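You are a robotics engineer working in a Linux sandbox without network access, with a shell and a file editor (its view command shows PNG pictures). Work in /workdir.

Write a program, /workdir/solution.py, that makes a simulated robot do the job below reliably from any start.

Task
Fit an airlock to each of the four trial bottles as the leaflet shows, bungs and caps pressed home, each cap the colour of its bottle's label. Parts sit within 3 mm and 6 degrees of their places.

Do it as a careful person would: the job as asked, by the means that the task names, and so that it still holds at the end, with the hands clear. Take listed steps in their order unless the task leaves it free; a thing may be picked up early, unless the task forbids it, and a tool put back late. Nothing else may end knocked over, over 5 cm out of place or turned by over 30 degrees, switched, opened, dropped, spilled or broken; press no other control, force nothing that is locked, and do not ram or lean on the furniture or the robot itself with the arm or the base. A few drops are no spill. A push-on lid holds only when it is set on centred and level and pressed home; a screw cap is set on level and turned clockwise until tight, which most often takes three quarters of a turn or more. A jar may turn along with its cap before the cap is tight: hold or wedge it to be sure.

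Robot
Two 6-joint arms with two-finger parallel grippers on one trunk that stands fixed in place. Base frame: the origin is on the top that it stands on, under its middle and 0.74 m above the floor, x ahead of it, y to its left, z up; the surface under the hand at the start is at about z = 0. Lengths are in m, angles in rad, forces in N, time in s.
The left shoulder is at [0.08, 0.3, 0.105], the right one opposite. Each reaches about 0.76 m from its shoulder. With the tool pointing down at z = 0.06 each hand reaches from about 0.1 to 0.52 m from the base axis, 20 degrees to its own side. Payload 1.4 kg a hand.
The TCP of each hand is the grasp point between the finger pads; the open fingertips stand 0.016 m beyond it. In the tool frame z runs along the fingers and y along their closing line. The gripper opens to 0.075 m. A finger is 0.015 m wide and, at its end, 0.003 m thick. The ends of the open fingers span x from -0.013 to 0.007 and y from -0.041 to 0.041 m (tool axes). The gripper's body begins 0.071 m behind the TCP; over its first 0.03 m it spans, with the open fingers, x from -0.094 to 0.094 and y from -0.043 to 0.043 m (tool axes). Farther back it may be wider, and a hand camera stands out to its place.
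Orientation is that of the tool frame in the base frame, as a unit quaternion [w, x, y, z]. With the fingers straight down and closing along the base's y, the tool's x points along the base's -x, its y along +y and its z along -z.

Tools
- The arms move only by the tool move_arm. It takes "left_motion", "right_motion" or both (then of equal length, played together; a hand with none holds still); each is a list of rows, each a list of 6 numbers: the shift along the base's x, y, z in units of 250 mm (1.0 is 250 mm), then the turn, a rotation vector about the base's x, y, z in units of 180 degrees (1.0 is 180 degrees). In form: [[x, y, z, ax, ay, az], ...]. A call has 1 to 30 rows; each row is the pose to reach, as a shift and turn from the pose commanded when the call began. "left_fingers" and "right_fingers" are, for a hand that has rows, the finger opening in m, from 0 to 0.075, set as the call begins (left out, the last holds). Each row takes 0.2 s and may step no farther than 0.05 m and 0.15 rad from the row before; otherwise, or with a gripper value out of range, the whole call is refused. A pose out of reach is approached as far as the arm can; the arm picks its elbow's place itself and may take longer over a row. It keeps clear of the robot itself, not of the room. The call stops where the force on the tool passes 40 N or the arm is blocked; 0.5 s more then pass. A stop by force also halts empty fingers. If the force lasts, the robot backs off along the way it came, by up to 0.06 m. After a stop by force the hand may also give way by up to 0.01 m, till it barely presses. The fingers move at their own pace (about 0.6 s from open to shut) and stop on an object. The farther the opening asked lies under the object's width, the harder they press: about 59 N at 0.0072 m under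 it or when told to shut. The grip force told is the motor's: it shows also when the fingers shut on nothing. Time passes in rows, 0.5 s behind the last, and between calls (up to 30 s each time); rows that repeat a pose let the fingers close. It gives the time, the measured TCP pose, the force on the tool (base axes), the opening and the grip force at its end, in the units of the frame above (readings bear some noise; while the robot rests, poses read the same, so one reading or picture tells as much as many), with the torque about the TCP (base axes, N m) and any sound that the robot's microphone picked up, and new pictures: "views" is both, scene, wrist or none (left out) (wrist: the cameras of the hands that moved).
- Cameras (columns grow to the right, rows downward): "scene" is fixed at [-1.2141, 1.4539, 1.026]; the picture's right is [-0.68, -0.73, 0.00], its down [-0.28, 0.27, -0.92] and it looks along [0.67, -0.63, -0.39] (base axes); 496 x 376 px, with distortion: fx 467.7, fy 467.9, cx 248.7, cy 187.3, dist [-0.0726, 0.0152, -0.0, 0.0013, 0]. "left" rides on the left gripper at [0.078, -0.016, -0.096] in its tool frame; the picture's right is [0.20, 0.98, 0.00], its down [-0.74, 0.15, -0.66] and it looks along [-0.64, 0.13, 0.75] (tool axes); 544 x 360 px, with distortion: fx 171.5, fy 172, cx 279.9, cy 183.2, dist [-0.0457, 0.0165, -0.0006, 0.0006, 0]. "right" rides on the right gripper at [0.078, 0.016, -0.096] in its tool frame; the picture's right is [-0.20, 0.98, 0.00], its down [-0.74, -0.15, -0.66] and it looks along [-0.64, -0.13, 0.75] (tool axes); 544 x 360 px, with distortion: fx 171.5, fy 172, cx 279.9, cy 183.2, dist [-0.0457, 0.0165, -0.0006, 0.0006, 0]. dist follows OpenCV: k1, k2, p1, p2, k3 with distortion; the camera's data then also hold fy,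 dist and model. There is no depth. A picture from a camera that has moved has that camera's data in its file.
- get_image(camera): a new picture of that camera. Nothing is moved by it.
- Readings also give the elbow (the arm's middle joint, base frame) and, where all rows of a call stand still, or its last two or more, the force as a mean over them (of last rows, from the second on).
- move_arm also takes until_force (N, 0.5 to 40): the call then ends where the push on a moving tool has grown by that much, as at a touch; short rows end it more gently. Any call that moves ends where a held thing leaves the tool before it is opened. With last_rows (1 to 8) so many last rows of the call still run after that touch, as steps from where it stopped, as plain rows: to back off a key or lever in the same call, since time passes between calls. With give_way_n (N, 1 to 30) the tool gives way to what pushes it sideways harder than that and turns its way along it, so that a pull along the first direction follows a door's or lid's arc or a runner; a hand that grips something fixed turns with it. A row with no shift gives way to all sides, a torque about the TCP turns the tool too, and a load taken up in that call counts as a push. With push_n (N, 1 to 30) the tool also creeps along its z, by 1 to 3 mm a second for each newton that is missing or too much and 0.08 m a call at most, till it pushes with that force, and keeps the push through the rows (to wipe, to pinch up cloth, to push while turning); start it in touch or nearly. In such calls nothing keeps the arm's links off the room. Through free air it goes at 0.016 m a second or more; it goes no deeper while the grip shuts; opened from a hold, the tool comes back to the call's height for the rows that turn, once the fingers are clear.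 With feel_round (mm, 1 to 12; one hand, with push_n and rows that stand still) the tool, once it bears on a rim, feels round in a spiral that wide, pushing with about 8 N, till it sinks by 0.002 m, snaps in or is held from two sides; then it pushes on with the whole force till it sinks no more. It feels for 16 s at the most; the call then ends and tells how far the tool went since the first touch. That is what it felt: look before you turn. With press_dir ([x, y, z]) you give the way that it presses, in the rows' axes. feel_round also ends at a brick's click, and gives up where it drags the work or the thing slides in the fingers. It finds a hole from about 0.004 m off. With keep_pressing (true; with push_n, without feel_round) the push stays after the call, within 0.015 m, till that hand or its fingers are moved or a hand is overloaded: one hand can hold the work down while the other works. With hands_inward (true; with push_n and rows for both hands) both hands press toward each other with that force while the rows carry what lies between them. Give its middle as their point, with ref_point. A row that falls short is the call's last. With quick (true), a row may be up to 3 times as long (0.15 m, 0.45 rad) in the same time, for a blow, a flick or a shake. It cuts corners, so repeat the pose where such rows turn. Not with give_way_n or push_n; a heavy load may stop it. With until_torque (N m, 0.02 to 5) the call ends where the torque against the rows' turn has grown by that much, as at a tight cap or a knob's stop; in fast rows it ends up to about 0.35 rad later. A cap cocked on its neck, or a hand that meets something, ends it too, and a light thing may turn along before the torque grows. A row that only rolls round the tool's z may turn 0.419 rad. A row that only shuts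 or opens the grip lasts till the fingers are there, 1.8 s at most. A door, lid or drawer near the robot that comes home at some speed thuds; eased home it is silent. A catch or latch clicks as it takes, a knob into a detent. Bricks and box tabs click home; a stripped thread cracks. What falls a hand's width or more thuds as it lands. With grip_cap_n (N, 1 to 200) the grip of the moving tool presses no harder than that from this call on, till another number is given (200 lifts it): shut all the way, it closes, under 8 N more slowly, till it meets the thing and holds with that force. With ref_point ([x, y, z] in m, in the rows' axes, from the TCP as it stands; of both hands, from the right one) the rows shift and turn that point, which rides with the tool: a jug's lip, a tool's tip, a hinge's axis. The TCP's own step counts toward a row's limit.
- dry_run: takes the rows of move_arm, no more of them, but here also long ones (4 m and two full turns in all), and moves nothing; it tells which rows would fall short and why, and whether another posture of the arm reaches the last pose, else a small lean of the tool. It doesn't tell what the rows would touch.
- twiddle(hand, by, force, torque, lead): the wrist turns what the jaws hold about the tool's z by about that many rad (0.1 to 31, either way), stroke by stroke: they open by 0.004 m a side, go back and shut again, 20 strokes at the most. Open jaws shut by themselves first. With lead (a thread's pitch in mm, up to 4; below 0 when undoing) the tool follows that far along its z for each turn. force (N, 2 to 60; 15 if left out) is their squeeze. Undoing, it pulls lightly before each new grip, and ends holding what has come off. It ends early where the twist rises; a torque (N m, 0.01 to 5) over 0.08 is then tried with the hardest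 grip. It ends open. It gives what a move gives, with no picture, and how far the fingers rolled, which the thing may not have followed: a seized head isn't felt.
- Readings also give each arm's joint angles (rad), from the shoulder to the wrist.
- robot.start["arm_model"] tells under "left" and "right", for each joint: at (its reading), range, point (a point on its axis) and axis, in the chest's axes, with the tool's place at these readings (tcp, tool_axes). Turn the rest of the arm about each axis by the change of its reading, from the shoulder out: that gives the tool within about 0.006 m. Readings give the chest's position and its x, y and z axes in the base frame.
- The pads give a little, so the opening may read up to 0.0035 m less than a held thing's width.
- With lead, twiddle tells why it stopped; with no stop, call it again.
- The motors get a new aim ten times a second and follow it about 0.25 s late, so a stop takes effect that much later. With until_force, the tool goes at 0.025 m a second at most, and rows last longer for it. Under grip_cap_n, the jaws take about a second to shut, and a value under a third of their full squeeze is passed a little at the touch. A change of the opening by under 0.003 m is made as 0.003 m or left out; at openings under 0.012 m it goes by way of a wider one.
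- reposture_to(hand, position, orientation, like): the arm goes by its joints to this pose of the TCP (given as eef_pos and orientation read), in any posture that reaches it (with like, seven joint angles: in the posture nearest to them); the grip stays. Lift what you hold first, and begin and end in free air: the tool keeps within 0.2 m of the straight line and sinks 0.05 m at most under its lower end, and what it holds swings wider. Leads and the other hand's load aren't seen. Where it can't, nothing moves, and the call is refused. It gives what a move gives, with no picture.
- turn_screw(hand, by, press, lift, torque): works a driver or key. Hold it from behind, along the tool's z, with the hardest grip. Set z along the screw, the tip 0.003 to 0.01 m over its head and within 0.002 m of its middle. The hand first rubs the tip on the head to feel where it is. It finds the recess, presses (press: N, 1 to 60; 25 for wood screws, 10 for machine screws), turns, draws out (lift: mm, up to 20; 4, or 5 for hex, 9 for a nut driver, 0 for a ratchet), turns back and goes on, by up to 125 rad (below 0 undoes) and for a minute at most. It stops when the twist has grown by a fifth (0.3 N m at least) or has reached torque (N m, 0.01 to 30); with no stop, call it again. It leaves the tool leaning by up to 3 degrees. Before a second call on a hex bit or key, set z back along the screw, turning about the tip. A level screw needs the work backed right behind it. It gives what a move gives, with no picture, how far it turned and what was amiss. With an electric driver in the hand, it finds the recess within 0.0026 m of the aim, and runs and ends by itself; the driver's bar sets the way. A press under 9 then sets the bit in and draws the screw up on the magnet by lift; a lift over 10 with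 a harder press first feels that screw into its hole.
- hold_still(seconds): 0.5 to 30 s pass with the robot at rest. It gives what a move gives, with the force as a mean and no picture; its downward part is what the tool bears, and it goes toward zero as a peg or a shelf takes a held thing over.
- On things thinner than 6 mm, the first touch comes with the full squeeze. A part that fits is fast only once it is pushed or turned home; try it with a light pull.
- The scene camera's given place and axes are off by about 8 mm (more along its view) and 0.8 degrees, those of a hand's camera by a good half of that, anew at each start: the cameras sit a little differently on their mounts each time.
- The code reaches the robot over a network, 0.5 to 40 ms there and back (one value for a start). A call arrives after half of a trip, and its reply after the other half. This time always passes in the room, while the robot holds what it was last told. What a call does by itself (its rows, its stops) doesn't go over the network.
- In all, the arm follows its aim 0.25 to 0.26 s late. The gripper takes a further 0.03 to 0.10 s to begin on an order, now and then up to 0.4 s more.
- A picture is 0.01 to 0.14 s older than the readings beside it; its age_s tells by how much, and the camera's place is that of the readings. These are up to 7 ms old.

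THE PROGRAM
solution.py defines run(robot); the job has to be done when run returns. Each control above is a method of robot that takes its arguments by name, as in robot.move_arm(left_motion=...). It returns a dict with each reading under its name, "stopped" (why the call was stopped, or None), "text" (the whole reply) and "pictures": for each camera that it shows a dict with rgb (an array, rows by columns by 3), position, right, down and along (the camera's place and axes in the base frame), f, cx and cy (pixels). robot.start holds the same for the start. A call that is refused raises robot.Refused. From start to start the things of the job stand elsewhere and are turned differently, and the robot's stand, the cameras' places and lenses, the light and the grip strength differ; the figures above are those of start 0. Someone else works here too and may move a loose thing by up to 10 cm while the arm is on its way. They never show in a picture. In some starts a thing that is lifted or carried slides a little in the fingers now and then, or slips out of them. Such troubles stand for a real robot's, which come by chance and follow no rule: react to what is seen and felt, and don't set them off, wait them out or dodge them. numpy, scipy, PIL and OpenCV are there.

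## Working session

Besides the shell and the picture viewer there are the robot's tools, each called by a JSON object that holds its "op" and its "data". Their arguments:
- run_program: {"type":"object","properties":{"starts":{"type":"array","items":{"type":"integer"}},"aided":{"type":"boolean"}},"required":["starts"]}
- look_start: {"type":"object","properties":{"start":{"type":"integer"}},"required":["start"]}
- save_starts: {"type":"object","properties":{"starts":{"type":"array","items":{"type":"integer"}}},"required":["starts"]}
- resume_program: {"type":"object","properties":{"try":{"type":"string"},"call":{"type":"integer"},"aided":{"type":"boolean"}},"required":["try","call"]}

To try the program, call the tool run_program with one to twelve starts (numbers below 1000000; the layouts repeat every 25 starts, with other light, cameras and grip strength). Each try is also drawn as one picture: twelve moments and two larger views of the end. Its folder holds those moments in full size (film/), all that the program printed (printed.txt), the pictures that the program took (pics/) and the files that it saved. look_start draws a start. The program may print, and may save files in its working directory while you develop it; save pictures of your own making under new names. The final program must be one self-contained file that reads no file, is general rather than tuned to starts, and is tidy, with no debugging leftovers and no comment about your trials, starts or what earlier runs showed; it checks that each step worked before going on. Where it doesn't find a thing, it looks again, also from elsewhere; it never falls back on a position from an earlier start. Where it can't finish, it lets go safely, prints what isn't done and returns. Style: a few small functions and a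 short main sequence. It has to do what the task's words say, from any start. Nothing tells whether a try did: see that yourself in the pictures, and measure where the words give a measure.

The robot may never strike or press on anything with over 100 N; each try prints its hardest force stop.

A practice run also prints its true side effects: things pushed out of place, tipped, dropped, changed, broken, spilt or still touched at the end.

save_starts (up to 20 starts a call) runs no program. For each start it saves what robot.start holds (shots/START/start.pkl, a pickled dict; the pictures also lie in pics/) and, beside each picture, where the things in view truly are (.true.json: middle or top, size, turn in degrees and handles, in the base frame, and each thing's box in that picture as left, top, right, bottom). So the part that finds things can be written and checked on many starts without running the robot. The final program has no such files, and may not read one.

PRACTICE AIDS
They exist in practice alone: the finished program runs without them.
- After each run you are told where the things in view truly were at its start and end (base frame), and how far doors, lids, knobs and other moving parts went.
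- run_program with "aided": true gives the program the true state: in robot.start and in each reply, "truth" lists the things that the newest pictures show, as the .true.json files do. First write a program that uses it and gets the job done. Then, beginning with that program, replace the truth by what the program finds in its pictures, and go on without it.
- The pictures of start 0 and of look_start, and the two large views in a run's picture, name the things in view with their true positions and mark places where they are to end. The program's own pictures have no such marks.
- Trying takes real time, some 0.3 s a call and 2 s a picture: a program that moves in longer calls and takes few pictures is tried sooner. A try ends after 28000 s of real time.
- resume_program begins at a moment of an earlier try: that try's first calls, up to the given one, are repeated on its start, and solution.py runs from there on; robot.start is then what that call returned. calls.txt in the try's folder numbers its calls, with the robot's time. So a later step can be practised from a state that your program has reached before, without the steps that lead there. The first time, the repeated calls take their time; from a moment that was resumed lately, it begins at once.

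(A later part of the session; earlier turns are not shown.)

{"op": "run_program", "data": {"starts": [102,104,106,107,108,109,110,111,112,113,114,115], "aided": true}}

```text
start 102: the program ran to its end; ended at 91 s after 56 calls; force stops 0; side effects: none; picture: runs/008_start102/film.png
truly, at the start (base frame, m): airlock body middle [0.395, 0.225, 0.056], turned -90.0 degrees; inner cup middle [0.357, -0.373, 0.028], turned 55.0 degrees; airlock body middle [0.362, 0.352, 0.026], turned 14.0 degrees; inner cup middle [0.506, -0.399, 0.01], turned 179.0 degrees; airlock body middle [0.32, 0.272, 0.026], turned 77.0 degrees; inner cup middle [0.228, -0.354, 0.028], turned -77.0 degrees; airlock body middle [0.529, 0.258, 0.017], turned -78.0 degrees; inner cup middle [0.433, -0.359, 0.028], turned 91.0 degrees; bored bung middle [0.213, 0.205, 0.025], turned 45.0 degrees; red airlock cap middle [0.409, -0.299, 0.017], turned 176.0 degrees; bored bung middle [0.458, 0.354, 0.025], turned -39.0 degrees; yellow airlock cap middle [0.523, -0.329, 0.014], turned 87.0 degrees; bored bung middle [0.219, 0.127, 0.025], turned 179.0 degrees; green airlock cap middle [0.206, -0.127, 0.017], turned 124.0 degrees; bored bung middle [0.222, 0.348, 0.025], turned 47.0 degrees; blue airlock cap middle [0.303, -0.3, 0.017], turned 17.0 degrees
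truly, at the end (base frame, m): airlock body middle [0.395, 0.225, 0.056], turned -90.0 degrees; inner cup middle [0.357, -0.373, 0.028], turned 55.0 degrees; airlock body middle [0.362, 0.352, 0.026], turned 14.0 degrees; inner cup middle [0.506, -0.399, 0.01], turned 179.0 degrees; airlock body middle [0.32, 0.272, 0.026], turned 77.0 degrees; inner cup middle [0.228, -0.354, 0.028], turned -77.0 degrees; airlock body middle [0.529, 0.258, 0.017], turned -78.0 degrees; inner cup middle [0.433, -0.359, 0.028], turned 91.0 degrees; bored bung middle [0.213, 0.205, 0.025], turned 45.0 degrees; red airlock cap middle [0.409, -0.299, 0.017], turned 176.0 degrees; bored bung middle [0.458, 0.354, 0.025], turned -39.0 degrees; yellow airlock cap middle [0.523, -0.329, 0.014], turned 87.0 degrees; bored bung middle [0.219, 0.127, 0.025], turned 179.0 degrees; bored bung middle [0.222, 0.348, 0.025], turned 47.0 degrees; blue airlock cap middle [0.303, -0.3, 0.017], turned 17.0 degrees

start 104: the program ran to its end; ended at 91 s after 56 calls; force stops 0; side effects: none; picture: runs/008_start104/film.png
truly, at the start (base frame, m): inner cup middle [0.393, -0.339, 0.028], turned -88.0 degrees; airlock body middle [0.48, 0.294, 0.026], turned 65.0 degrees; inner cup middle [0.535, -0.311, 0.01], turned 83.0 degrees; airlock body middle [0.336, 0.184, 0.026], turned 2.0 degrees; inner cup middle [0.317, -0.326, 0.028], turned -143.0 degrees; airlock body middle [0.418, 0.334, 0.025], turned -14.0 degrees; inner cup middle [0.462, -0.375, 0.028], turned -46.0 degrees; bored bung middle [0.325, 0.352, 0.015], turned -12.0 degrees; red airlock cap middle [0.339, -0.41, 0.017], turned -113.0 degrees; bored bung middle [0.333, 0.264, 0.025], turned -124.0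 degrees; yellow airlock cap middle [0.201, -0.216, 0.017], turned 92.0 degrees; bored bung middle [0.177, 0.196, 0.015], turned 90.0 degrees; green airlock cap middle [0.418, -0.437, 0.014], turned -18.0 degrees; bored bung middle [0.236, 0.325, 0.025], turned -55.0 degrees; blue airlock cap middle [0.235, -0.336, 0.017], turned 36.0 degrees; yeast trial stand middle [0.295, -0.05, 0.078], turned -90.0 degrees
truly, at the end (base frame, m): airlock body middle [0.254, 0.222, 0.026], turned -47.0 degrees; inner cup middle [0.393, -0.339, 0.028], turned -88.0 degrees; airlock body middle [0.48, 0.294, 0.026], turned 65.0 degrees; inner cup middle [0.535, -0.311, 0.01], turned 83.0 degrees; airlock body middle [0.336, 0.184, 0.026], turned 2.0 degrees; inner cup middle [0.317, -0.326, 0.028], turned -143.0 degrees; airlock body middle [0.418, 0.334, 0.025], turned -14.0 degrees; inner cup middle [0.462, -0.375, 0.028], turned -46.0 degrees; bored bung middle [0.325, 0.352, 0.015], turned -12.0 degrees; red airlock cap middle [0.339, -0.41, 0.017], turned -113.0 degrees; bored bung middle [0.333, 0.264, 0.025], turned -124.0 degrees; yellow airlock cap middle [0.201, -0.216, 0.017], turned 92.0 degrees; bored bung middle [0.177, 0.196, 0.015], turned 90.0 degrees; green airlock cap middle [0.418, -0.437, 0.014], turned -18.0 degrees; bored bung middle [0.236, 0.325, 0.025], turned -55.0 degrees; blue airlock cap middle [0.235, -0.336, 0.017], turned 36.0 degrees

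start 106: the program ran to its end; ended at 92 s after 56 calls; force stops 0; side effects: none; picture: runs/008_start106/film.png
truly, at the start (base frame, m): airlock body middle [0.215, 0.416, 0.026], turned 65.0 degrees; inner cup middle [0.387, -0.19, 0.028], turned 146.0 degrees; airlock body middle [0.306, 0.408, 0.026], turned 3.0 degrees; inner cup middle [0.309, -0.18, 0.028], turned -85.0 degrees; airlock body middle [0.177, 0.279, 0.017], turned -101.0 degrees; inner cup middle [0.286, -0.224, 0.028], turned 163.0 degrees; airlock body middle [0.497, 0.368, 0.026], turned -120.0 degrees; inner cup middle [0.218, -0.064, 0.028], turned 59.0 degrees; bored bung middle [0.364, 0.448, 0.015], turned -148.0 degrees; red airlock cap middle [0.465, -0.175, 0.017], turned -90.0 degrees; bored bung middle [0.329, 0.291, 0.025], turned -101.0 degrees; yellow airlock cap middle [0.243, -0.32, 0.017], turned 39.0 degrees; bored bung middle [0.417, 0.459, 0.016], turned -180.0 degrees; green airlock cap middle [0.483, -0.296, 0.017], turned -144.0 degrees; bored bung middle [0.201, 0.161, 0.025], turned -71.0 degrees; blue airlock cap middle [0.404, -0.253, 0.017], turned -128.0 degrees
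truly, at the end (base frame, m): inner cup middle [0.387, -0.19, 0.028], turned 146.0 degrees; airlock body middle [0.306, 0.408, 0.026], turned 3.0 degrees; inner cup middle [0.309, -0.18, 0.028], turned -85.0 degrees; airlock body middle [0.177, 0.279, 0.017], turned -101.0 degrees; inner cup middle [0.286, -0.224, 0.028], turned 163.0 degrees; airlock body middle [0.497, 0.368, 0.026], turned -120.0 degrees; inner cup middle [0.218, -0.064, 0.028], turned 59.0 degrees; bored bung middle [0.364, 0.448, 0.015], turned -148.0 degrees; red airlock cap middle [0.465, -0.175, 0.017], turned -90.0 degrees; bored bung middle [0.329, 0.291, 0.025], turned -101.0 degrees; yellow airlock cap middle [0.243, -0.32, 0.017], turned 39.0 degrees; bored bung middle [0.417, 0.459, 0.016], turned -180.0 degrees; green airlock cap middle [0.483, -0.296, 0.017], turned -144.0 degrees; bored bung middle [0.201, 0.161, 0.025], turned -71.0 degrees; blue airlock cap middle [0.404, -0.253, 0.017], turned -128.0 degrees; yeast trial stand middle [0.295, 0.05, 0.078], turned -90.0 degrees

start 107: the program ran to its end; ended at 92 s after 56 calls; force stops 0; side effects: none; picture: runs/008_start107/film.png
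truly, at the start (base frame, m): inner cup middle [0.198, -0.063, 0.028], turned 65.0 degrees; airlock body middle [0.421, 0.402, 0.026], turned -47.0 degrees; inner cup middle [0.275, -0.302, 0.028], turned 121.0 degrees; airlock body middle [0.465, 0.275, 0.056], turned -90.0 degrees; inner cup middle [0.407, -0.189, 0.028], turned 139.0 degrees; airlock body middle [0.321, 0.285, 0.026], turned -10.0 degrees; inner cup middle [0.229, -0.185, 0.028], turned -166.0 degrees; bored bung middle [0.259, 0.294, 0.025], turned 163.0 degrees; red airlock cap middle [0.208, -0.127, 0.017], turned -43.0 degrees; bored bung middle [0.281, 0.375, 0.025], turned -109.0 degrees; yellow airlock cap middle [0.41, -0.308, 0.017], turned -179.0 degrees; bored bung middle [0.537, 0.304, 0.015], turned 91.0 degrees; green airlock cap middle [0.511, -0.235, 0.017], turned -25.0 degrees; bored bung middle [0.466, 0.399, 0.025], turned 147.0 degrees; blue airlock cap middle [0.225, -0.233, 0.017], turned -96.0 degrees; black work board middle [0.355, 0.05, 0.018], turned -90.0 degrees
truly, at the end (base frame, m): airlock body middle [0.206, 0.414, 0.026], turned -1.0 degrees; inner cup middle [0.198, -0.063, 0.028], turned 65.0 degrees; airlock body middle [0.421, 0.402, 0.026], turned -47.0 degrees; inner cup middle [0.275, -0.302, 0.028], turned 121.0 degrees; airlock body middle [0.465, 0.275, 0.056], turned -90.0 degrees; inner cup middle [0.407, -0.189, 0.028], turned 139.0 degrees; airlock body middle [0.321, 0.285, 0.026], turned -10.0 degrees; inner cup middle [0.229, -0.185, 0.028], turned -166.0 degrees; bored bung middle [0.259, 0.294, 0.025], turned 163.0 degrees; red airlock cap middle [0.208, -0.127, 0.017], turned -43.0 degrees; bored bung middle [0.281, 0.375, 0.025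], turned -109.0 degrees; yellow airlock cap middle [0.41, -0.308, 0.017], turned -179.0 degrees; bored bung middle [0.537, 0.304, 0.015], turned 91.0 degrees; green airlock cap middle [0.511, -0.235, 0.017], turned -25.0 degrees; bored bung middle [0.466, 0.399, 0.025], turned 147.0 degrees; blue airlock cap middle [0.225, -0.233, 0.017], turned -96.0 degrees

start 108: the program ran to its end; ended at 93 s after 56 calls; force stops 0; side effects: none; picture: runs/008_start108/film.png
truly, at the start (base frame, m): airlock body middle [0.396, 0.44, 0.046], turned -76.0 degrees; inner cup middle [0.2, -0.083, 0.028], turned 47.0 degrees; inner cup middle [0.327, -0.323, 0.028], turned -25.0 degrees; airlock body middle [0.471, 0.424, 0.026], turned -42.0 degrees; inner cup middle [0.244, -0.179, 0.028], turned -180.0 degrees; airlock body middle [0.564, 0.417, 0.017], turned 142.0 degrees; inner cup middle [0.322, -0.2, 0.028], turned 106.0 degrees; bored bung middle [0.235, 0.393, 0.025], turned -6.0 degrees; red airlock cap middle [0.395, -0.315, 0.017], turned 1.0 degrees; bored bung middle [0.323, 0.352, 0.025], turned -1.0 degrees; yellow airlock cap middle [0.238, -0.27, 0.017], turned 68.0 degrees; green airlock cap middle [0.487, -0.185, 0.017], turned -160.0 degrees; bored bung middle [0.305, 0.445, 0.016], turned -6.0 degrees; blue airlock cap middle [0.501, -0.288, 0.017], turned -20.0 degrees; black work board middle [0.355, 0.05, 0.018], turned -90.0 degrees; yeast trial stand middle [0.295, 0.05, 0.078], turned -90.0 degrees
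truly, at the end (base frame, m): airlock body middle [0.396, 0.44, 0.046], turned -76.0 degrees; inner cup middle [0.2, -0.083, 0.028], turned 47.0 degrees; airlock body middle [0.176, 0.296, 0.017], turned 96.0 degrees; inner cup middle [0.327, -0.323, 0.028], turned -25.0 degrees; airlock body middle [0.471, 0.424, 0.026], turned -42.0 degrees; inner cup middle [0.244, -0.179, 0.028], turned -180.0 degrees; airlock body middle [0.564, 0.417, 0.017], turned 142.0 degrees; inner cup middle [0.322, -0.2, 0.028], turned 106.0 degrees; red airlock cap middle [0.395, -0.315, 0.017], turned 1.0 degrees; bored bung middle [0.323, 0.352, 0.025], turned -1.0 degrees; yellow airlock cap middle [0.238, -0.27, 0.017], turned 68.0 degrees; bored bung middle [0.22, 0.333, 0.025], turned -51.0 degrees; green airlock cap middle [0.487, -0.185, 0.017], turned -160.0 degrees; bored bung middle [0.305, 0.445, 0.016], turned -6.0 degrees; blue airlock cap middle [0.501, -0.288, 0.017], turned -20.0 degrees; yeast trial stand middle [0.295, 0.05, 0.078], turned -90.0 degrees

start 109: the program ran to its end; ended at 93 s after 55 calls; force stops 0; side effects: none; picture: runs/008_start109/film.png
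truly, at the start (base frame, m): airlock body middle [0.474, 0.402, 0.026], turned -136.0 degrees; inner cup middle [0.206, 0.152, 0.028], turned -149.0 degrees; airlock body middle [0.328, 0.413, 0.026], turned -48.0 degrees; inner cup middle [0.319, -0.215, 0.028], turned 97.0 degrees; airlock body middle [0.256, 0.424, 0.026], turned -103.0 degrees; inner cup middle [0.166, -0.067, 0.01], turned 89.0 degrees; airlock body middle [0.566, 0.368, 0.017], turned -47.0 degrees; inner cup middle [0.447, -0.315, 0.028], turned 139.0 degrees; bored bung middle [0.226, 0.308, 0.025], turned -46.0 degrees; red airlock cap middle [0.371, -0.227, 0.017], turned 84.0 degrees; bored bung middle [0.373, 0.487, 0.016], turned -145.0 degrees; yellow airlock cap middle [0.348, -0.304, 0.017], turned -118.0 degrees; bored bung middle [0.284, 0.283, 0.025], turned 169.0 degrees; green airlock cap middle [0.248, -0.312, 0.017], turned 151.0 degrees; bored bung middle [0.294, 0.351, 0.025], turned 24.0 degrees; blue airlock cap middle [0.455, -0.237, 0.017], turned 135.0 degrees
truly, at the end (base frame, m): airlock body middle [0.474, 0.402, 0.026], turned -136.0 degrees; inner cup middle [0.206, 0.152, 0.028], turned -149.0 degrees; airlock body middle [0.328, 0.413, 0.026], turned -48.0 degrees; inner cup middle [0.319, -0.215, 0.028], turned 97.0 degrees; airlock body middle [0.256, 0.424, 0.026], turned -103.0 degrees; airlock body middle [0.566, 0.368, 0.017], turned -47.0 degrees; inner cup middle [0.447, -0.315, 0.028], turned 139.0 degrees; bored bung middle [0.226, 0.308, 0.025], turned -46.0 degrees; red airlock cap middle [0.371, -0.227, 0.017], turned 84.0 degrees; bored bung middle [0.373, 0.487, 0.016], turned -145.0 degrees; yellow airlock cap middle [0.348, -0.304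, 0.017], turned -118.0 degrees; bored bung middle [0.284, 0.283, 0.025], turned 169.0 degrees; green airlock cap middle [0.248, -0.312, 0.017], turned 151.0 degrees; bored bung middle [0.294, 0.351, 0.025], turned 24.0 degrees; blue airlock cap middle [0.455, -0.237, 0.017], turned 135.0 degrees; yeast trial stand middle [0.295, 0.05, 0.078], turned -90.0 degrees

start 110: the program ran to its end; ended at 93 s after 56 calls; force stops 0; side effects: none; picture: runs/008_start110/film.png
truly, at the start (base frame, m): airlock body middle [0.273, 0.188, 0.026], turned -3.0 degrees; inner cup middle [0.449, -0.421, 0.028], turned 4.0 degrees; airlock body middle [0.188, 0.2, 0.046], turned -27.0 degrees; inner cup middle [0.273, -0.261, 0.028], turned -15.0 degrees; airlock body middle [0.465, 0.175, 0.056], turned -90.0 degrees; inner cup middle [0.229, -0.396, 0.028], turned 78.0 degrees; airlock body middle [0.396, 0.293, 0.026], turned 115.0 degrees; inner cup middle [0.246, -0.455, 0.019], turned 146.0 degrees; bored bung middle [0.338, 0.319, 0.025], turned -166.0 degrees; red airlock cap middle [0.304, -0.38, 0.017], turned 158.0 degrees; bored bung middle [0.543, 0.263, 0.015], turned 99.0 degrees; yellow airlock cap middle [0.369, -0.444, 0.013], turned -19.0 degrees; bored bung middle [0.254, 0.319, 0.025], turned 66.0 degrees; green airlock cap middle [0.461, -0.295, 0.017], turned 109.0 degrees; bored bung middle [0.442, 0.362, 0.016], turned -170.0 degrees; blue airlock cap middle [0.393, -0.301, 0.017], turned 79.0 degrees
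truly, at the end (base frame, m): airlock body middle [0.273, 0.188, 0.026], turned -3.0 degrees; inner cup middle [0.449, -0.421, 0.028], turned 4.0 degrees; airlock body middle [0.188, 0.2, 0.046], turned -27.0 degrees; airlock body middle [0.465, 0.175, 0.056], turned -90.0 degrees; inner cup middle [0.229, -0.396, 0.028], turned 78.0 degrees; airlock body middle [0.396, 0.293, 0.026], turned 115.0 degrees; inner cup middle [0.246, -0.455, 0.019], turned 146.0 degrees; bored bung middle [0.338, 0.319, 0.025], turned -166.0 degrees; red airlock cap middle [0.304, -0.38, 0.017], turned 158.0 degrees; bored bung middle [0.543, 0.263, 0.015], turned 99.0 degrees; yellow airlock cap middle [0.369, -0.444, 0.013], turned -19.0 degrees; bored bung middle [0.254, 0.319, 0.025], turned 66.0 degrees; green airlock cap middle [0.461, -0.295, 0.017], turned 109.0 degrees; bored bung middle [0.442, 0.362, 0.016], turned -170.0 degrees; blue airlock cap middle [0.393, -0.301, 0.017], turned 79.0 degrees; yeast trial stand middle [0.295, -0.05, 0.078], turned -90.0 degrees

start 111: the program ran to its end; ended at 93 s after 56 calls; force stops 0; side effects: none; picture: runs/008_start111/film.png
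truly, at the start (base frame, m): airlock body middle [0.21, 0.321, 0.026], turned 35.0 degrees; inner cup middle [0.173, -0.115, 0.028], turned 73.0 degrees; airlock body middle [0.272, 0.307, 0.026], turned 66.0 degrees; inner cup middle [0.235, -0.403, 0.01], turned 171.0 degrees; airlock body middle [0.46, 0.48, 0.017], turned 163.0 degrees; inner cup middle [0.177, -0.407, 0.01], turned 173.0 degrees; airlock body middle [0.49, 0.313, 0.017], turned 122.0 degrees; inner cup middle [0.243, -0.235, 0.028], turned -36.0 degrees; bored bung middle [0.483, 0.259, 0.015], turned -97.0 degrees; red airlock cap middle [0.475, -0.326, 0.014], turned 162.0 degrees; bored bung middle [0.117, 0.106, 0.016], turned -83.0 degrees; yellow airlock cap middle [0.402, -0.23, 0.017], turned -71.0 degrees; bored bung middle [0.291, 0.248, 0.025], turned 0.0 degrees; green airlock cap middle [0.403, -0.348, 0.017], turned 153.0 degrees; bored bung middle [0.237, 0.403, 0.015], turned 171.0 degrees; blue airlock cap middle [0.289, -0.319, 0.017], turned -13.0 degrees
truly, at the end (base frame, m): airlock body middle [0.21, 0.321, 0.026], turned 35.0 degrees; inner cup middle [0.173, -0.115, 0.028], turned 73.0 degrees; airlock body middle [0.272, 0.307, 0.026], turned 66.0 degrees; inner cup middle [0.235, -0.403, 0.01], turned 171.0 degrees; airlock body middle [0.46, 0.48, 0.017], turned 163.0 degrees; inner cup middle [0.177, -0.407, 0.01], turned 173.0 degrees; airlock body middle [0.49, 0.313, 0.017], turned 122.0 degrees; bored bung middle [0.483, 0.259, 0.015], turned -97.0 degrees; red airlock cap middle [0.475, -0.326, 0.014], turned 162.0 degrees; bored bung middle [0.117, 0.106, 0.016], turned -83.0 degrees; bored bung middle [0.291, 0.248, 0.025], turned 0.0 degrees;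 green airlock cap middle [0.403, -0.348, 0.017], turned 153.0 degrees; bored bung middle [0.237, 0.403, 0.015], turned 171.0 degrees

start 112: the program ran to its end; ended at 92 s after 57 calls; force stops 0; side effects: none; picture: runs/008_start112/film.png
truly, at the start (base frame, m): airlock body middle [0.137, 0.211, 0.046], turned -14.0 degrees; inner cup middle [0.166, -0.175, 0.028], turned 157.0 degrees; airlock body middle [0.47, 0.21, 0.046], turned 20.0 degrees; inner cup middle [0.194, -0.364, 0.028], turned -115.0 degrees; airlock body middle [0.436, 0.31, 0.026], turned -70.0 degrees; airlock body middle [0.157, 0.118, 0.026], turned 1.0 degrees; inner cup middle [0.219, -0.41, 0.028], turned -22.0 degrees; red airlock cap middle [0.35, -0.277, 0.017], turned -144.0 degrees; bored bung middle [0.354, 0.31, 0.025], turned -56.0 degrees; yellow airlock cap middle [0.203, -0.27, 0.017], turned 60.0 degrees; bored bung middle [0.309, 0.24, 0.025], turned -152.0 degrees; green airlock cap middle [0.358, -0.407, 0.017], turned -41.0 degrees; bored bung middle [0.287, 0.313, 0.025], turned 69.0 degrees; blue airlock cap middle [0.272, -0.343, 0.017], turned -88.0 degrees; yeast trial stand middle [0.245, -0.05, 0.078], turned -90.0 degrees; black work board middle [0.305, -0.05, 0.018], turned -90.0 degrees
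truly, at the end (base frame, m): airlock body middle [0.137, 0.211, 0.046], turned -14.0 degrees; inner cup middle [0.166, -0.175, 0.028], turned 157.0 degrees; airlock body middle [0.47, 0.21, 0.046], turned 20.0 degrees; inner cup middle [0.194, -0.364, 0.028], turned -115.0 degrees; airlock body middle [0.436, 0.31, 0.026], turned -70.0 degrees; inner cup middle [0.443, -0.401, 0.028], turned 146.0 degrees; airlock body middle [0.157, 0.118, 0.026], turned 1.0 degrees; inner cup middle [0.219, -0.41, 0.028], turned -22.0 degrees; bored bung middle [0.171, 0.304, 0.025], turned 75.0 degrees; red airlock cap middle [0.35, -0.277, 0.017], turned -144.0 degrees; bored bung middle [0.354, 0.31, 0.025], turned -56.0 degrees; yellow airlock cap middle [0.203, -0.27, 0.017], turned 60.0 degrees; bored bung middle [0.309, 0.24, 0.025], turned -152.0 degrees; green airlock cap middle [0.358, -0.407, 0.017], turned -41.0 degrees; bored bung middle [0.287, 0.313, 0.025], turned 69.0 degrees; blue airlock cap middle [0.272, -0.343, 0.017], turned -88.0 degrees

start 113: the program ran to its end; ended at 93 s after 56 calls; force stops 0; side effects: none; picture: runs/008_start113/film.png
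truly, at the start (base frame, m): airlock body middle [0.252, 0.413, 0.026], turned 47.0 degrees; inner cup middle [0.226, -0.255, 0.028], turned 24.0 degrees; airlock body middle [0.375, 0.446, 0.017], turned 20.0 degrees; inner cup middle [0.461, -0.329, 0.028], turned -155.0 degrees; airlock body middle [0.31, 0.344, 0.026], turned -169.0 degrees; inner cup middle [0.215, -0.162, 0.028], turned 13.0 degrees; airlock body middle [0.447, 0.52, 0.017], turned -85.0 degrees; inner cup middle [0.308, -0.305, 0.028], turned -107.0 degrees; bored bung middle [0.217, 0.153, 0.025], turned 100.0 degrees; red airlock cap middle [0.188, -0.105, 0.014], turned -140.0 degrees; bored bung middle [0.513, 0.383, 0.025], turned -5.0 degrees; yellow airlock cap middle [0.471, -0.199, 0.017], turned -64.0 degrees; bored bung middle [0.297, 0.269, 0.025], turned 58.0 degrees; green airlock cap middle [0.333, -0.243, 0.017], turned -25.0 degrees; bored bung middle [0.312, 0.447, 0.015], turned -5.0 degrees; blue airlock cap middle [0.514, -0.304, 0.017], turned -2.0 degrees
truly, at the end (base frame, m): airlock body middle [0.252, 0.413, 0.026], turned 47.0 degrees; inner cup middle [0.226, -0.255, 0.028], turned 24.0 degrees; airlock body middle [0.375, 0.446, 0.017], turned 20.0 degrees; inner cup middle [0.461, -0.329, 0.028], turned -155.0 degrees; airlock body middle [0.31, 0.344, 0.026], turned -169.0 degrees; inner cup middle [0.215, -0.162, 0.028], turned 13.0 degrees; airlock body middle [0.447, 0.52, 0.017], turned -85.0 degrees; inner cup middle [0.308, -0.305, 0.028], turned -107.0 degrees; bored bung middle [0.217, 0.153, 0.025], turned 100.0 degrees; red airlock cap middle [0.188, -0.105, 0.014], turned -140.0 degrees; bored bung middle [0.513, 0.383, 0.025], turned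 -5.0 degrees; yellow airlock cap middle [0.471, -0.199, 0.017], turned -64.0 degrees; bored bung middle [0.297, 0.269, 0.025], turned 58.0 degrees; green airlock cap middle [0.333, -0.243, 0.017], turned -25.0 degrees; bored bung middle [0.312, 0.447, 0.015], turned -5.0 degrees; blue airlock cap middle [0.514, -0.304, 0.017], turned -2.0 degrees

start 114: the program ran to its end; ended at 92 s after 56 calls; force stops 0; side effects: none; picture: runs/008_start114/film.png
truly, at the start (base frame, m): airlock body middle [0.245, 0.441, 0.046], turned 173.0 degrees; inner cup middle [0.176, -0.163, 0.01], turned -87.0 degrees; airlock body middle [0.391, 0.382, 0.026], turned 98.0 degrees; inner cup middle [0.328, -0.288, 0.028], turned -39.0 degrees; airlock body middle [0.205, 0.273, 0.026], turned 25.0 degrees; inner cup middle [0.398, -0.349, 0.01], turned -1.0 degrees; airlock body middle [0.331, 0.396, 0.026], turned 148.0 degrees; inner cup middle [0.408, -0.282, 0.028], turned -127.0 degrees; bored bung middle [0.174, 0.188, 0.015], turned 72.0 degrees; red airlock cap middle [0.464, -0.234, 0.017], turned 69.0 degrees; bored bung middle [0.207, 0.347, 0.025], turned 45.0 degrees; yellow airlock cap middle [0.389, -0.211, 0.017], turned 149.0 degrees; bored bung middle [0.327, 0.308, 0.025], turned 127.0 degrees; green airlock cap middle [0.314, -0.227, 0.017], turned -121.0 degrees; bored bung middle [0.474, 0.419, 0.025], turned -177.0 degrees; blue airlock cap middle [0.472, -0.32, 0.017], turned 25.0 degrees
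truly, at the end (base frame, m): airlock body middle [0.245, 0.441, 0.046], turned 173.0 degrees; inner cup middle [0.176, -0.163, 0.01], turned -87.0 degrees; airlock body middle [0.391, 0.382, 0.026], turned 98.0 degrees; inner cup middle [0.328, -0.288, 0.028], turned -39.0 degrees; airlock body middle [0.205, 0.273, 0.026], turned 25.0 degrees; inner cup middle [0.398, -0.349, 0.01], turned -1.0 degrees; airlock body middle [0.331, 0.396, 0.026], turned 148.0 degrees; inner cup middle [0.408, -0.282, 0.028], turned -127.0 degrees; bored bung middle [0.174, 0.188, 0.015], turned 72.0 degrees; red airlock cap middle [0.464, -0.234, 0.017], turned 69.0 degrees; yellow airlock cap middle [0.389, -0.211, 0.017], turned 149.0 degrees; bored bung middle [0.327, 0.308, 0.025], turned 127.0 degrees; green airlock cap middle [0.314, -0.227, 0.017], turned -121.0 degrees; bored bung middle [0.474, 0.419, 0.025], turned -177.0 degrees; blue airlock cap middle [0.472, -0.32, 0.017], turned 25.0 degrees; yeast trial stand middle [0.295, 0.05, 0.078], turned -90.0 degrees

start 115: the program ran to its end; ended at 93 s after 56 calls; force stops 0; side effects: none; picture: runs/008_start115/film.png
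truly, at the start (base frame, m): airlock body middle [0.307, 0.223, 0.026], turned -59.0 degrees; inner cup middle [0.172, -0.119, 0.01], turned 91.0 degrees; inner cup middle [0.307, -0.315, 0.028], turned 118.0 degrees; airlock body middle [0.465, 0.225, 0.056], turned -90.0 degrees; inner cup middle [0.234, -0.307, 0.028], turned -174.0 degrees; airlock body middle [0.576, 0.332, 0.017], turned -39.0 degrees; inner cup middle [0.243, -0.24, 0.028], turned -99.0 degrees; red airlock cap middle [0.369, -0.268, 0.017], turned 130.0 degrees; bored bung middle [0.201, 0.148, 0.025], turned 109.0 degrees; yellow airlock cap middle [0.244, -0.364, 0.017], turned -8.0 degrees; bored bung middle [0.313, 0.345, 0.025], turned 178.0 degrees; green airlock cap middle [0.207, -0.172, 0.017], turned -70.0 degrees; bored bung middle [0.415, 0.334, 0.025], turned -159.0 degrees; blue airlock cap middle [0.391, -0.362, 0.017], turned 42.0 degrees; black work board middle [0.355, 0.0, 0.018], turned -90.0 degrees; airlock leaflet middle [0.63, -0.11, 0.133], turned -90.0 degrees
truly, at the end (base frame, m): airlock body middle [0.307, 0.223, 0.026], turned -59.0 degrees; inner cup middle [0.172, -0.119, 0.01], turned 91.0 degrees; airlock body middle [0.474, 0.39, 0.046], turned 84.0 degrees; inner cup middle [0.307, -0.315, 0.028], turned 118.0 degrees; airlock body middle [0.465, 0.225, 0.056], turned -90.0 degrees; inner cup middle [0.234, -0.307, 0.028], turned -174.0 degrees; airlock body middle [0.576, 0.332, 0.017], turned -39.0 degrees; inner cup middle [0.243, -0.24, 0.028], turned -99.0 degrees; bored bung middle [0.22, 0.402, 0.015], turned 144.0 degrees; red airlock cap middle [0.369, -0.268, 0.017], turned 130.0 degrees; bored bung middle [0.201, 0.148, 0.025], turned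 109.0 degrees; yellow airlock cap middle [0.244, -0.364, 0.017], turned -8.0 degrees; bored bung middle [0.313, 0.345, 0.025], turned 178.0 degrees; green airlock cap middle [0.207, -0.172, 0.017], turned -70.0 degrees; bored bung middle [0.415, 0.334, 0.025], turned -159.0 degrees; blue airlock cap middle [0.391, -0.362, 0.017], turned 42.0 degrees
```

```bash
cd /workdir && ls && wc -l src/*.py && cat src/a_geometry.py src/b_shapes.py
```

```text
dev
pics
runs
shots
solution.py
src
start0
tmp
  116 src/a_geometry.py
  121 src/b_shapes.py
  194 src/c_vision.py
  161 src/d_parts.py
  123 src/e_arms.py
   36 src/f_routes.py
   26 src/g_survey.py
   50 src/h_grasps.py
  827 total
import cv2
import numpy as np
from scipy.spatial.transform import Rotation

# ---------------------------------------------------------------------------- geometry

UP = np.array([0.0, 0.0, 1.0])
RANDOM = np.random.default_rng(0)


def length(v):
    return np.linalg.norm(v, axis=-1)


def unit(v):
    return v / (length(v)[..., None] + 1e-12)


def dot(a, b):
    return np.sum(a * b, axis=-1)


def turn(vector):
    """Rotation matrices of rotation vectors."""
    vector = np.asarray(vector, float)
    return Rotation.from_rotvec(vector.reshape(-1, 3)).as_matrix().reshape(vector.shape + (3,))


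def turn_vector(rotation):
    return Rotation.from_matrix(rotation.reshape(-1, 3, 3)).as_rotvec().reshape(rotation.shape[:-1])


def frame(place, rotation=np.eye(3)):
    """Poses as 4 x 4 matrices. Like all helpers here, it also takes stacks."""
    place = np.asarray(place, float)
    pose = np.zeros(np.broadcast_shapes(place.shape[:-1], rotation.shape[:-2]) + (4, 4))
    pose[..., :3, :3], pose[..., :3, 3], pose[..., 3, 3] = rotation, place, 1
    return pose


def frame_along(place, axis):
    """A pose whose z is the given axis."""
    axis = unit(np.asarray(axis, float))
    x = unit(np.cross(np.where(np.abs(axis[..., 1:2]) < 0.8, [0, 1, 0], [1, 0, 0]), axis))
    return frame(place, np.stack([x, np.cross(axis, x), axis], -1))


def inverse(pose):
    return np.linalg.inv(pose)


def carry(pose, points):
    return points @ pose[..., :3, :3].swapaxes(-1, -2) + pose[..., None, :3, 3]


def nudged(pose, step):
    """The pose shifted by step[:3] and turned about its own origin by step[3:], in outer axes."""
    step = np.asarray(step, float)
    return frame(pose[..., :3, 3] + step[..., :3], turn(step[..., 3:]) @ pose[..., :3, :3])


def shifted(pose, by):
    return frame(pose[..., :3, 3] + by, pose[..., :3, :3])


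def step_between(a, b):
    """The step that nudges pose a to pose b."""
    rotation = b[..., :3, :3] @ a[..., :3, :3].swapaxes(-1, -2)
    return np.concatenate([b[..., :3, 3] - a[..., :3, 3], turn_vector(rotation)], -1)


def hand_rotation(yaw, pitch):
    """Fingers down, then leant forward by pitch, then swung about the vertical by yaw."""
    yaw, pitch = np.asarray(yaw, float)[..., None], np.asarray(pitch, float)[..., None]
    return turn(yaw * UP) @ turn((np.pi - pitch) * [0, 1, 0])


# ---------------------------------------------------------------------------- an arm's links

LINKS = np.array([[0, 0, 0], [0.02, 0, 0.105], [0, 0, 0.264], [-0.06, 0, 0.245], [0, 0, 0.074], [0, 0, 0]])
AXES = np.array([[0, 0, 1], [0, 1, 0], [0, 1, 0], [0, 1, 0], [1, 0, 0], [0, 0, 1]])
TOOL = np.array([0.044, 0, 0.1663])
JOINT_LOW = np.array([-2.2, -1.535, 0.035, -1.535, -1.535, -2.059])
JOINT_HIGH = np.array([2.2, 2.059, 3.054, 1.535, 1.535, 2.059])


def link_frames(joints):
    """The frames of the six links and of the tool, seen from the arm's foot."""
    frames, pose = [], np.eye(4)
    for i in range(6):
        pose = pose @ frame(LINKS[i], turn(joints[..., i, None] * AXES[i]))
        frames.append(pose)
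    return np.stack(frames + [pose @ frame(TOOL)], -3)


def tool_at(joints):
    return link_frames(joints)[..., 6, :, :]


def joints_for(tool):
    """The elbow-up joint angles for tool poses seen from the arm's foot; nan beyond its reach."""
    rotation = tool[..., :3, :3]
    wrist = tool[..., :3, 3] - rotation @ TOOL
    heading = np.arctan2(wrist[..., 1], wrist[..., 0])
    local = turn(-heading[..., None] * UP) @ rotation
    pitch = np.arctan2(local[..., 0, 2], local[..., 2, 2]) % (2 * np.pi)
    side = -np.arcsin(np.clip(local[..., 1, 2], -1, 1))
    roll = np.arctan2(local[..., 1, 0], local[..., 1, 1])
    out = length(wrist[..., :2]) - LINKS[4, 2] * np.sin(pitch) - LINKS[1, 0]
    up = wrist[..., 2] - LINKS[4, 2] * np.cos(pitch) - LINKS[1, 2]
    upper, fore = length(LINKS[2:4])
    cosine = (out ** 2 + up ** 2 - upper ** 2 - fore ** 2) / (2 * upper * fore)
    bend = np.arccos(np.where(np.abs(cosine) < 0.98, cosine, np.nan))
    shoulder = np.arctan2(out, up) - np.arctan2(fore * np.sin(bend), upper + fore * np.cos(bend))
    elbow = bend - np.arctan2(LINKS[3, 0], LINKS[3, 2])
    return np.stack([heading, shoulder, elbow, pitch - shoulder - elbow, side, roll], -1)
# ---------------------------------------------------------------------------- shapes


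class Shape:
    """Solids (centre, half sizes, round or not) and edge samples (point, direction, two face normals)."""

    def __init__(self, solids, edges):
        self.solids = np.reshape(solids, (-1, 7)).astype(float)
        self.edges = np.reshape(edges, (-1, 4, 3)).astype(float)

    def __add__(self, other):
        return Shape(np.vstack([self.solids, other.solids]), np.vstack([self.edges, other.edges]))


def box(half_x, half_y, bottom, top, x=0.0, y=0.0):
    centre = np.array([x, y, (bottom + top) / 2])
    half, edges = np.array([half_x, half_y, (top - bottom) / 2]), []
    for i in range(3):
        along, a, b = np.roll(np.eye(3), i, 0)
        steps = np.arange(0.002 - half @ along, half @ along, 0.006)
        edges += [[centre + half * (u + v) + t * along, along, u, v] for u in (a, -a) for v in (b, -b) for t in steps]
    return Shape([*centre, *half, 0], edges)


def cone(bottom, top, bottom_radius, top_radius=None, sides=40):
    top_radius = top_radius or bottom_radius

    def spoke(i):
        return np.array([np.cos(2 * np.pi * i / sides), np.sin(2 * np.pi * i / sides), 0])

    def face(i):
        return unit(spoke(i) * (top - bottom) + UP * (bottom_radius - top_radius))

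    edges = []
    for i in range(sides):
        low, high = bottom_radius * spoke(i) + bottom * UP, top_radius * spoke(i) + top * UP
        around = np.cross(UP, spoke(i))
        edges += [[low, around, face(i), -UP], [high, around, face(i), UP]]
        edges += [[low + t * unit(high - low), unit(high - low), face(i - 0.5), face(i + 0.5)]
                  for t in np.arange(0.001, length(high - low), 0.0025)]
    radius = (bottom_radius + top_radius) / 2
    return Shape([0, 0, (bottom + top) / 2, radius, radius, (top - bottom) / 2, 1], edges)


class Thing:
    """A shape at a pose, with the name of the colour that it shows."""

    def __init__(self, shape, pose, colour=None):
        self.shape, self.pose, self.colour = shape, pose, colour

    @property
    def place(self):
        return self.pose[:3, 3]

    @property
    def axis(self):
        return self.pose[:3, 2]

    def contour(self, eye):
        """Where its surface turns away from the eye: points, their directions and outward normals."""
        edges = self.shape.edges @ self.pose[:3, :3].T
        sight = edges[:, 0] + self.place - eye
        on = (dot(edges[:, 2], sight) > 0) != (dot(edges[:, 3], sight) > 0)
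        edges, outward = edges[on], unit(np.cross(edges[on, 1], sight[on]))
        return eye + sight[on], edges[:, 1], outward * np.sign(dot(outward, edges[:, 2] + edges[:, 3]))[:, None]


class Scene:
    """The solids of some things, for distances and lines of sight."""

    def __init__(self, things):
        self.inward = inverse(np.concatenate([t.pose @ frame(t.shape.solids[:, :3]) for t in things]))
        solids = np.concatenate([t.shape.solids for t in things])
        self.half, self.round = solids[:, 3:6], solids[:, 6] > 0

    def gaps(self, centres, radii=0.0):
        """Each ball's distance from the nearest solid: negative for an overlap, 0.03 at the most."""
        flat, radii = centres.reshape(-1, 3), np.broadcast_to(radii, centres.shape[:-1]).ravel()
        nearest = radii + 0.03
        for inward, half, is_round in zip(self.inward, self.half, self.round):
            local = np.abs(inward[:3, :3] @ flat.T + inward[:3, 3:])
            near = np.nonzero((local - half[:, None]).max(0) < nearest)[0]
            beyond = local[:, near].T - half
            if is_round:
                beyond = np.c_[np.hypot(*local[:2, near]) - half[0], beyond[:, 2]]
            gap = length(np.maximum(beyond, 0)) + np.minimum(beyond.max(1), 0)
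            nearest[near] = np.minimum(nearest[near], gap)
        return (nearest - radii).reshape(centres.shape[:-1])

    def hides(self, eye, points):
        """Which points lie behind a solid, seen from the eye."""
        start = carry(self.inward, eye[None])
        way, half = carry(self.inward, points) - start + 1e-9, self.half[:, None] - 0.0012
        first, last = (-start - np.sign(way) * half) / way, (-start + np.sign(way) * half) / way
        square = dot(way[..., :2], way[..., :2])
        middle = -dot(start[..., :2], way[..., :2]) / square
        chord = middle ** 2 - (dot(start[..., :2], start[..., :2]) - half[..., 0] ** 2) / square
        chord = np.sign(chord) * np.sqrt(np.abs(chord))
        first[self.round, :, :2] = (middle - chord)[self.round, :, None]
        last[self.round, :, :2] = (middle + chord)[self.round, :, None]
        return (np.maximum(first.max(-1), 0) < np.minimum(last.min(-1), 1)).any(0)


# ---------------------------------------------------------------------------- the workplace
# Places are in the board's frame: from the middle of the mat, on the table, x away from the robot.

MAT_HALF, MAT_TOP = np.array([0.16, 0.38]), 0.009
NECKS = np.array([[-0.06, y, 0.146] for y in (0.12, 0.04, -0.04, -0.12)])

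MAT = Thing(box(*MAT_HALF, 0, MAT_TOP), np.eye(4), "not wood")
RACK = Thing(box(0.046, 0.175, MAT_TOP, 0.021) + box(0.028, 0.175, 0.114, 0.122), frame([-0.06, 0, 0]), "wood")
BLOCK = Thing(box(0.049, 0.049, MAT_TOP, 0.036), frame([0.075, 0.26, 0]), "wood")
BOTTLE_NECKS = [Thing(cone(-0.022, 0, 0.018), frame(neck), "not wood") for neck in NECKS]
LANDMARKS = [MAT, RACK, BLOCK, *BOTTLE_NECKS]
FURNITURE = LANDMARKS + [
    *(Thing(cone(-0.125, -0.04, 0.034), frame(neck)) for neck in NECKS),                    # bottles
    *(Thing(cone(0.02, 0.127, 0.007), frame([-0.06, y, 0])) for y in (-0.165, 0.165)),      # the rack's posts
    Thing(box(1, 1, -0.2, 0), np.eye(4)),                                                   # table
    Thing(box(0.2, 1, 0, 1, x=0.57) + box(1, 0.2, 0, 1, y=-0.85), np.eye(4)),               # walls
    Thing(box(0.02, 0.215, 0, 0.305, x=0.02), frame([0.178, 0, 0], turn([0, 0.53, 0]))),    # leaflet
]
```

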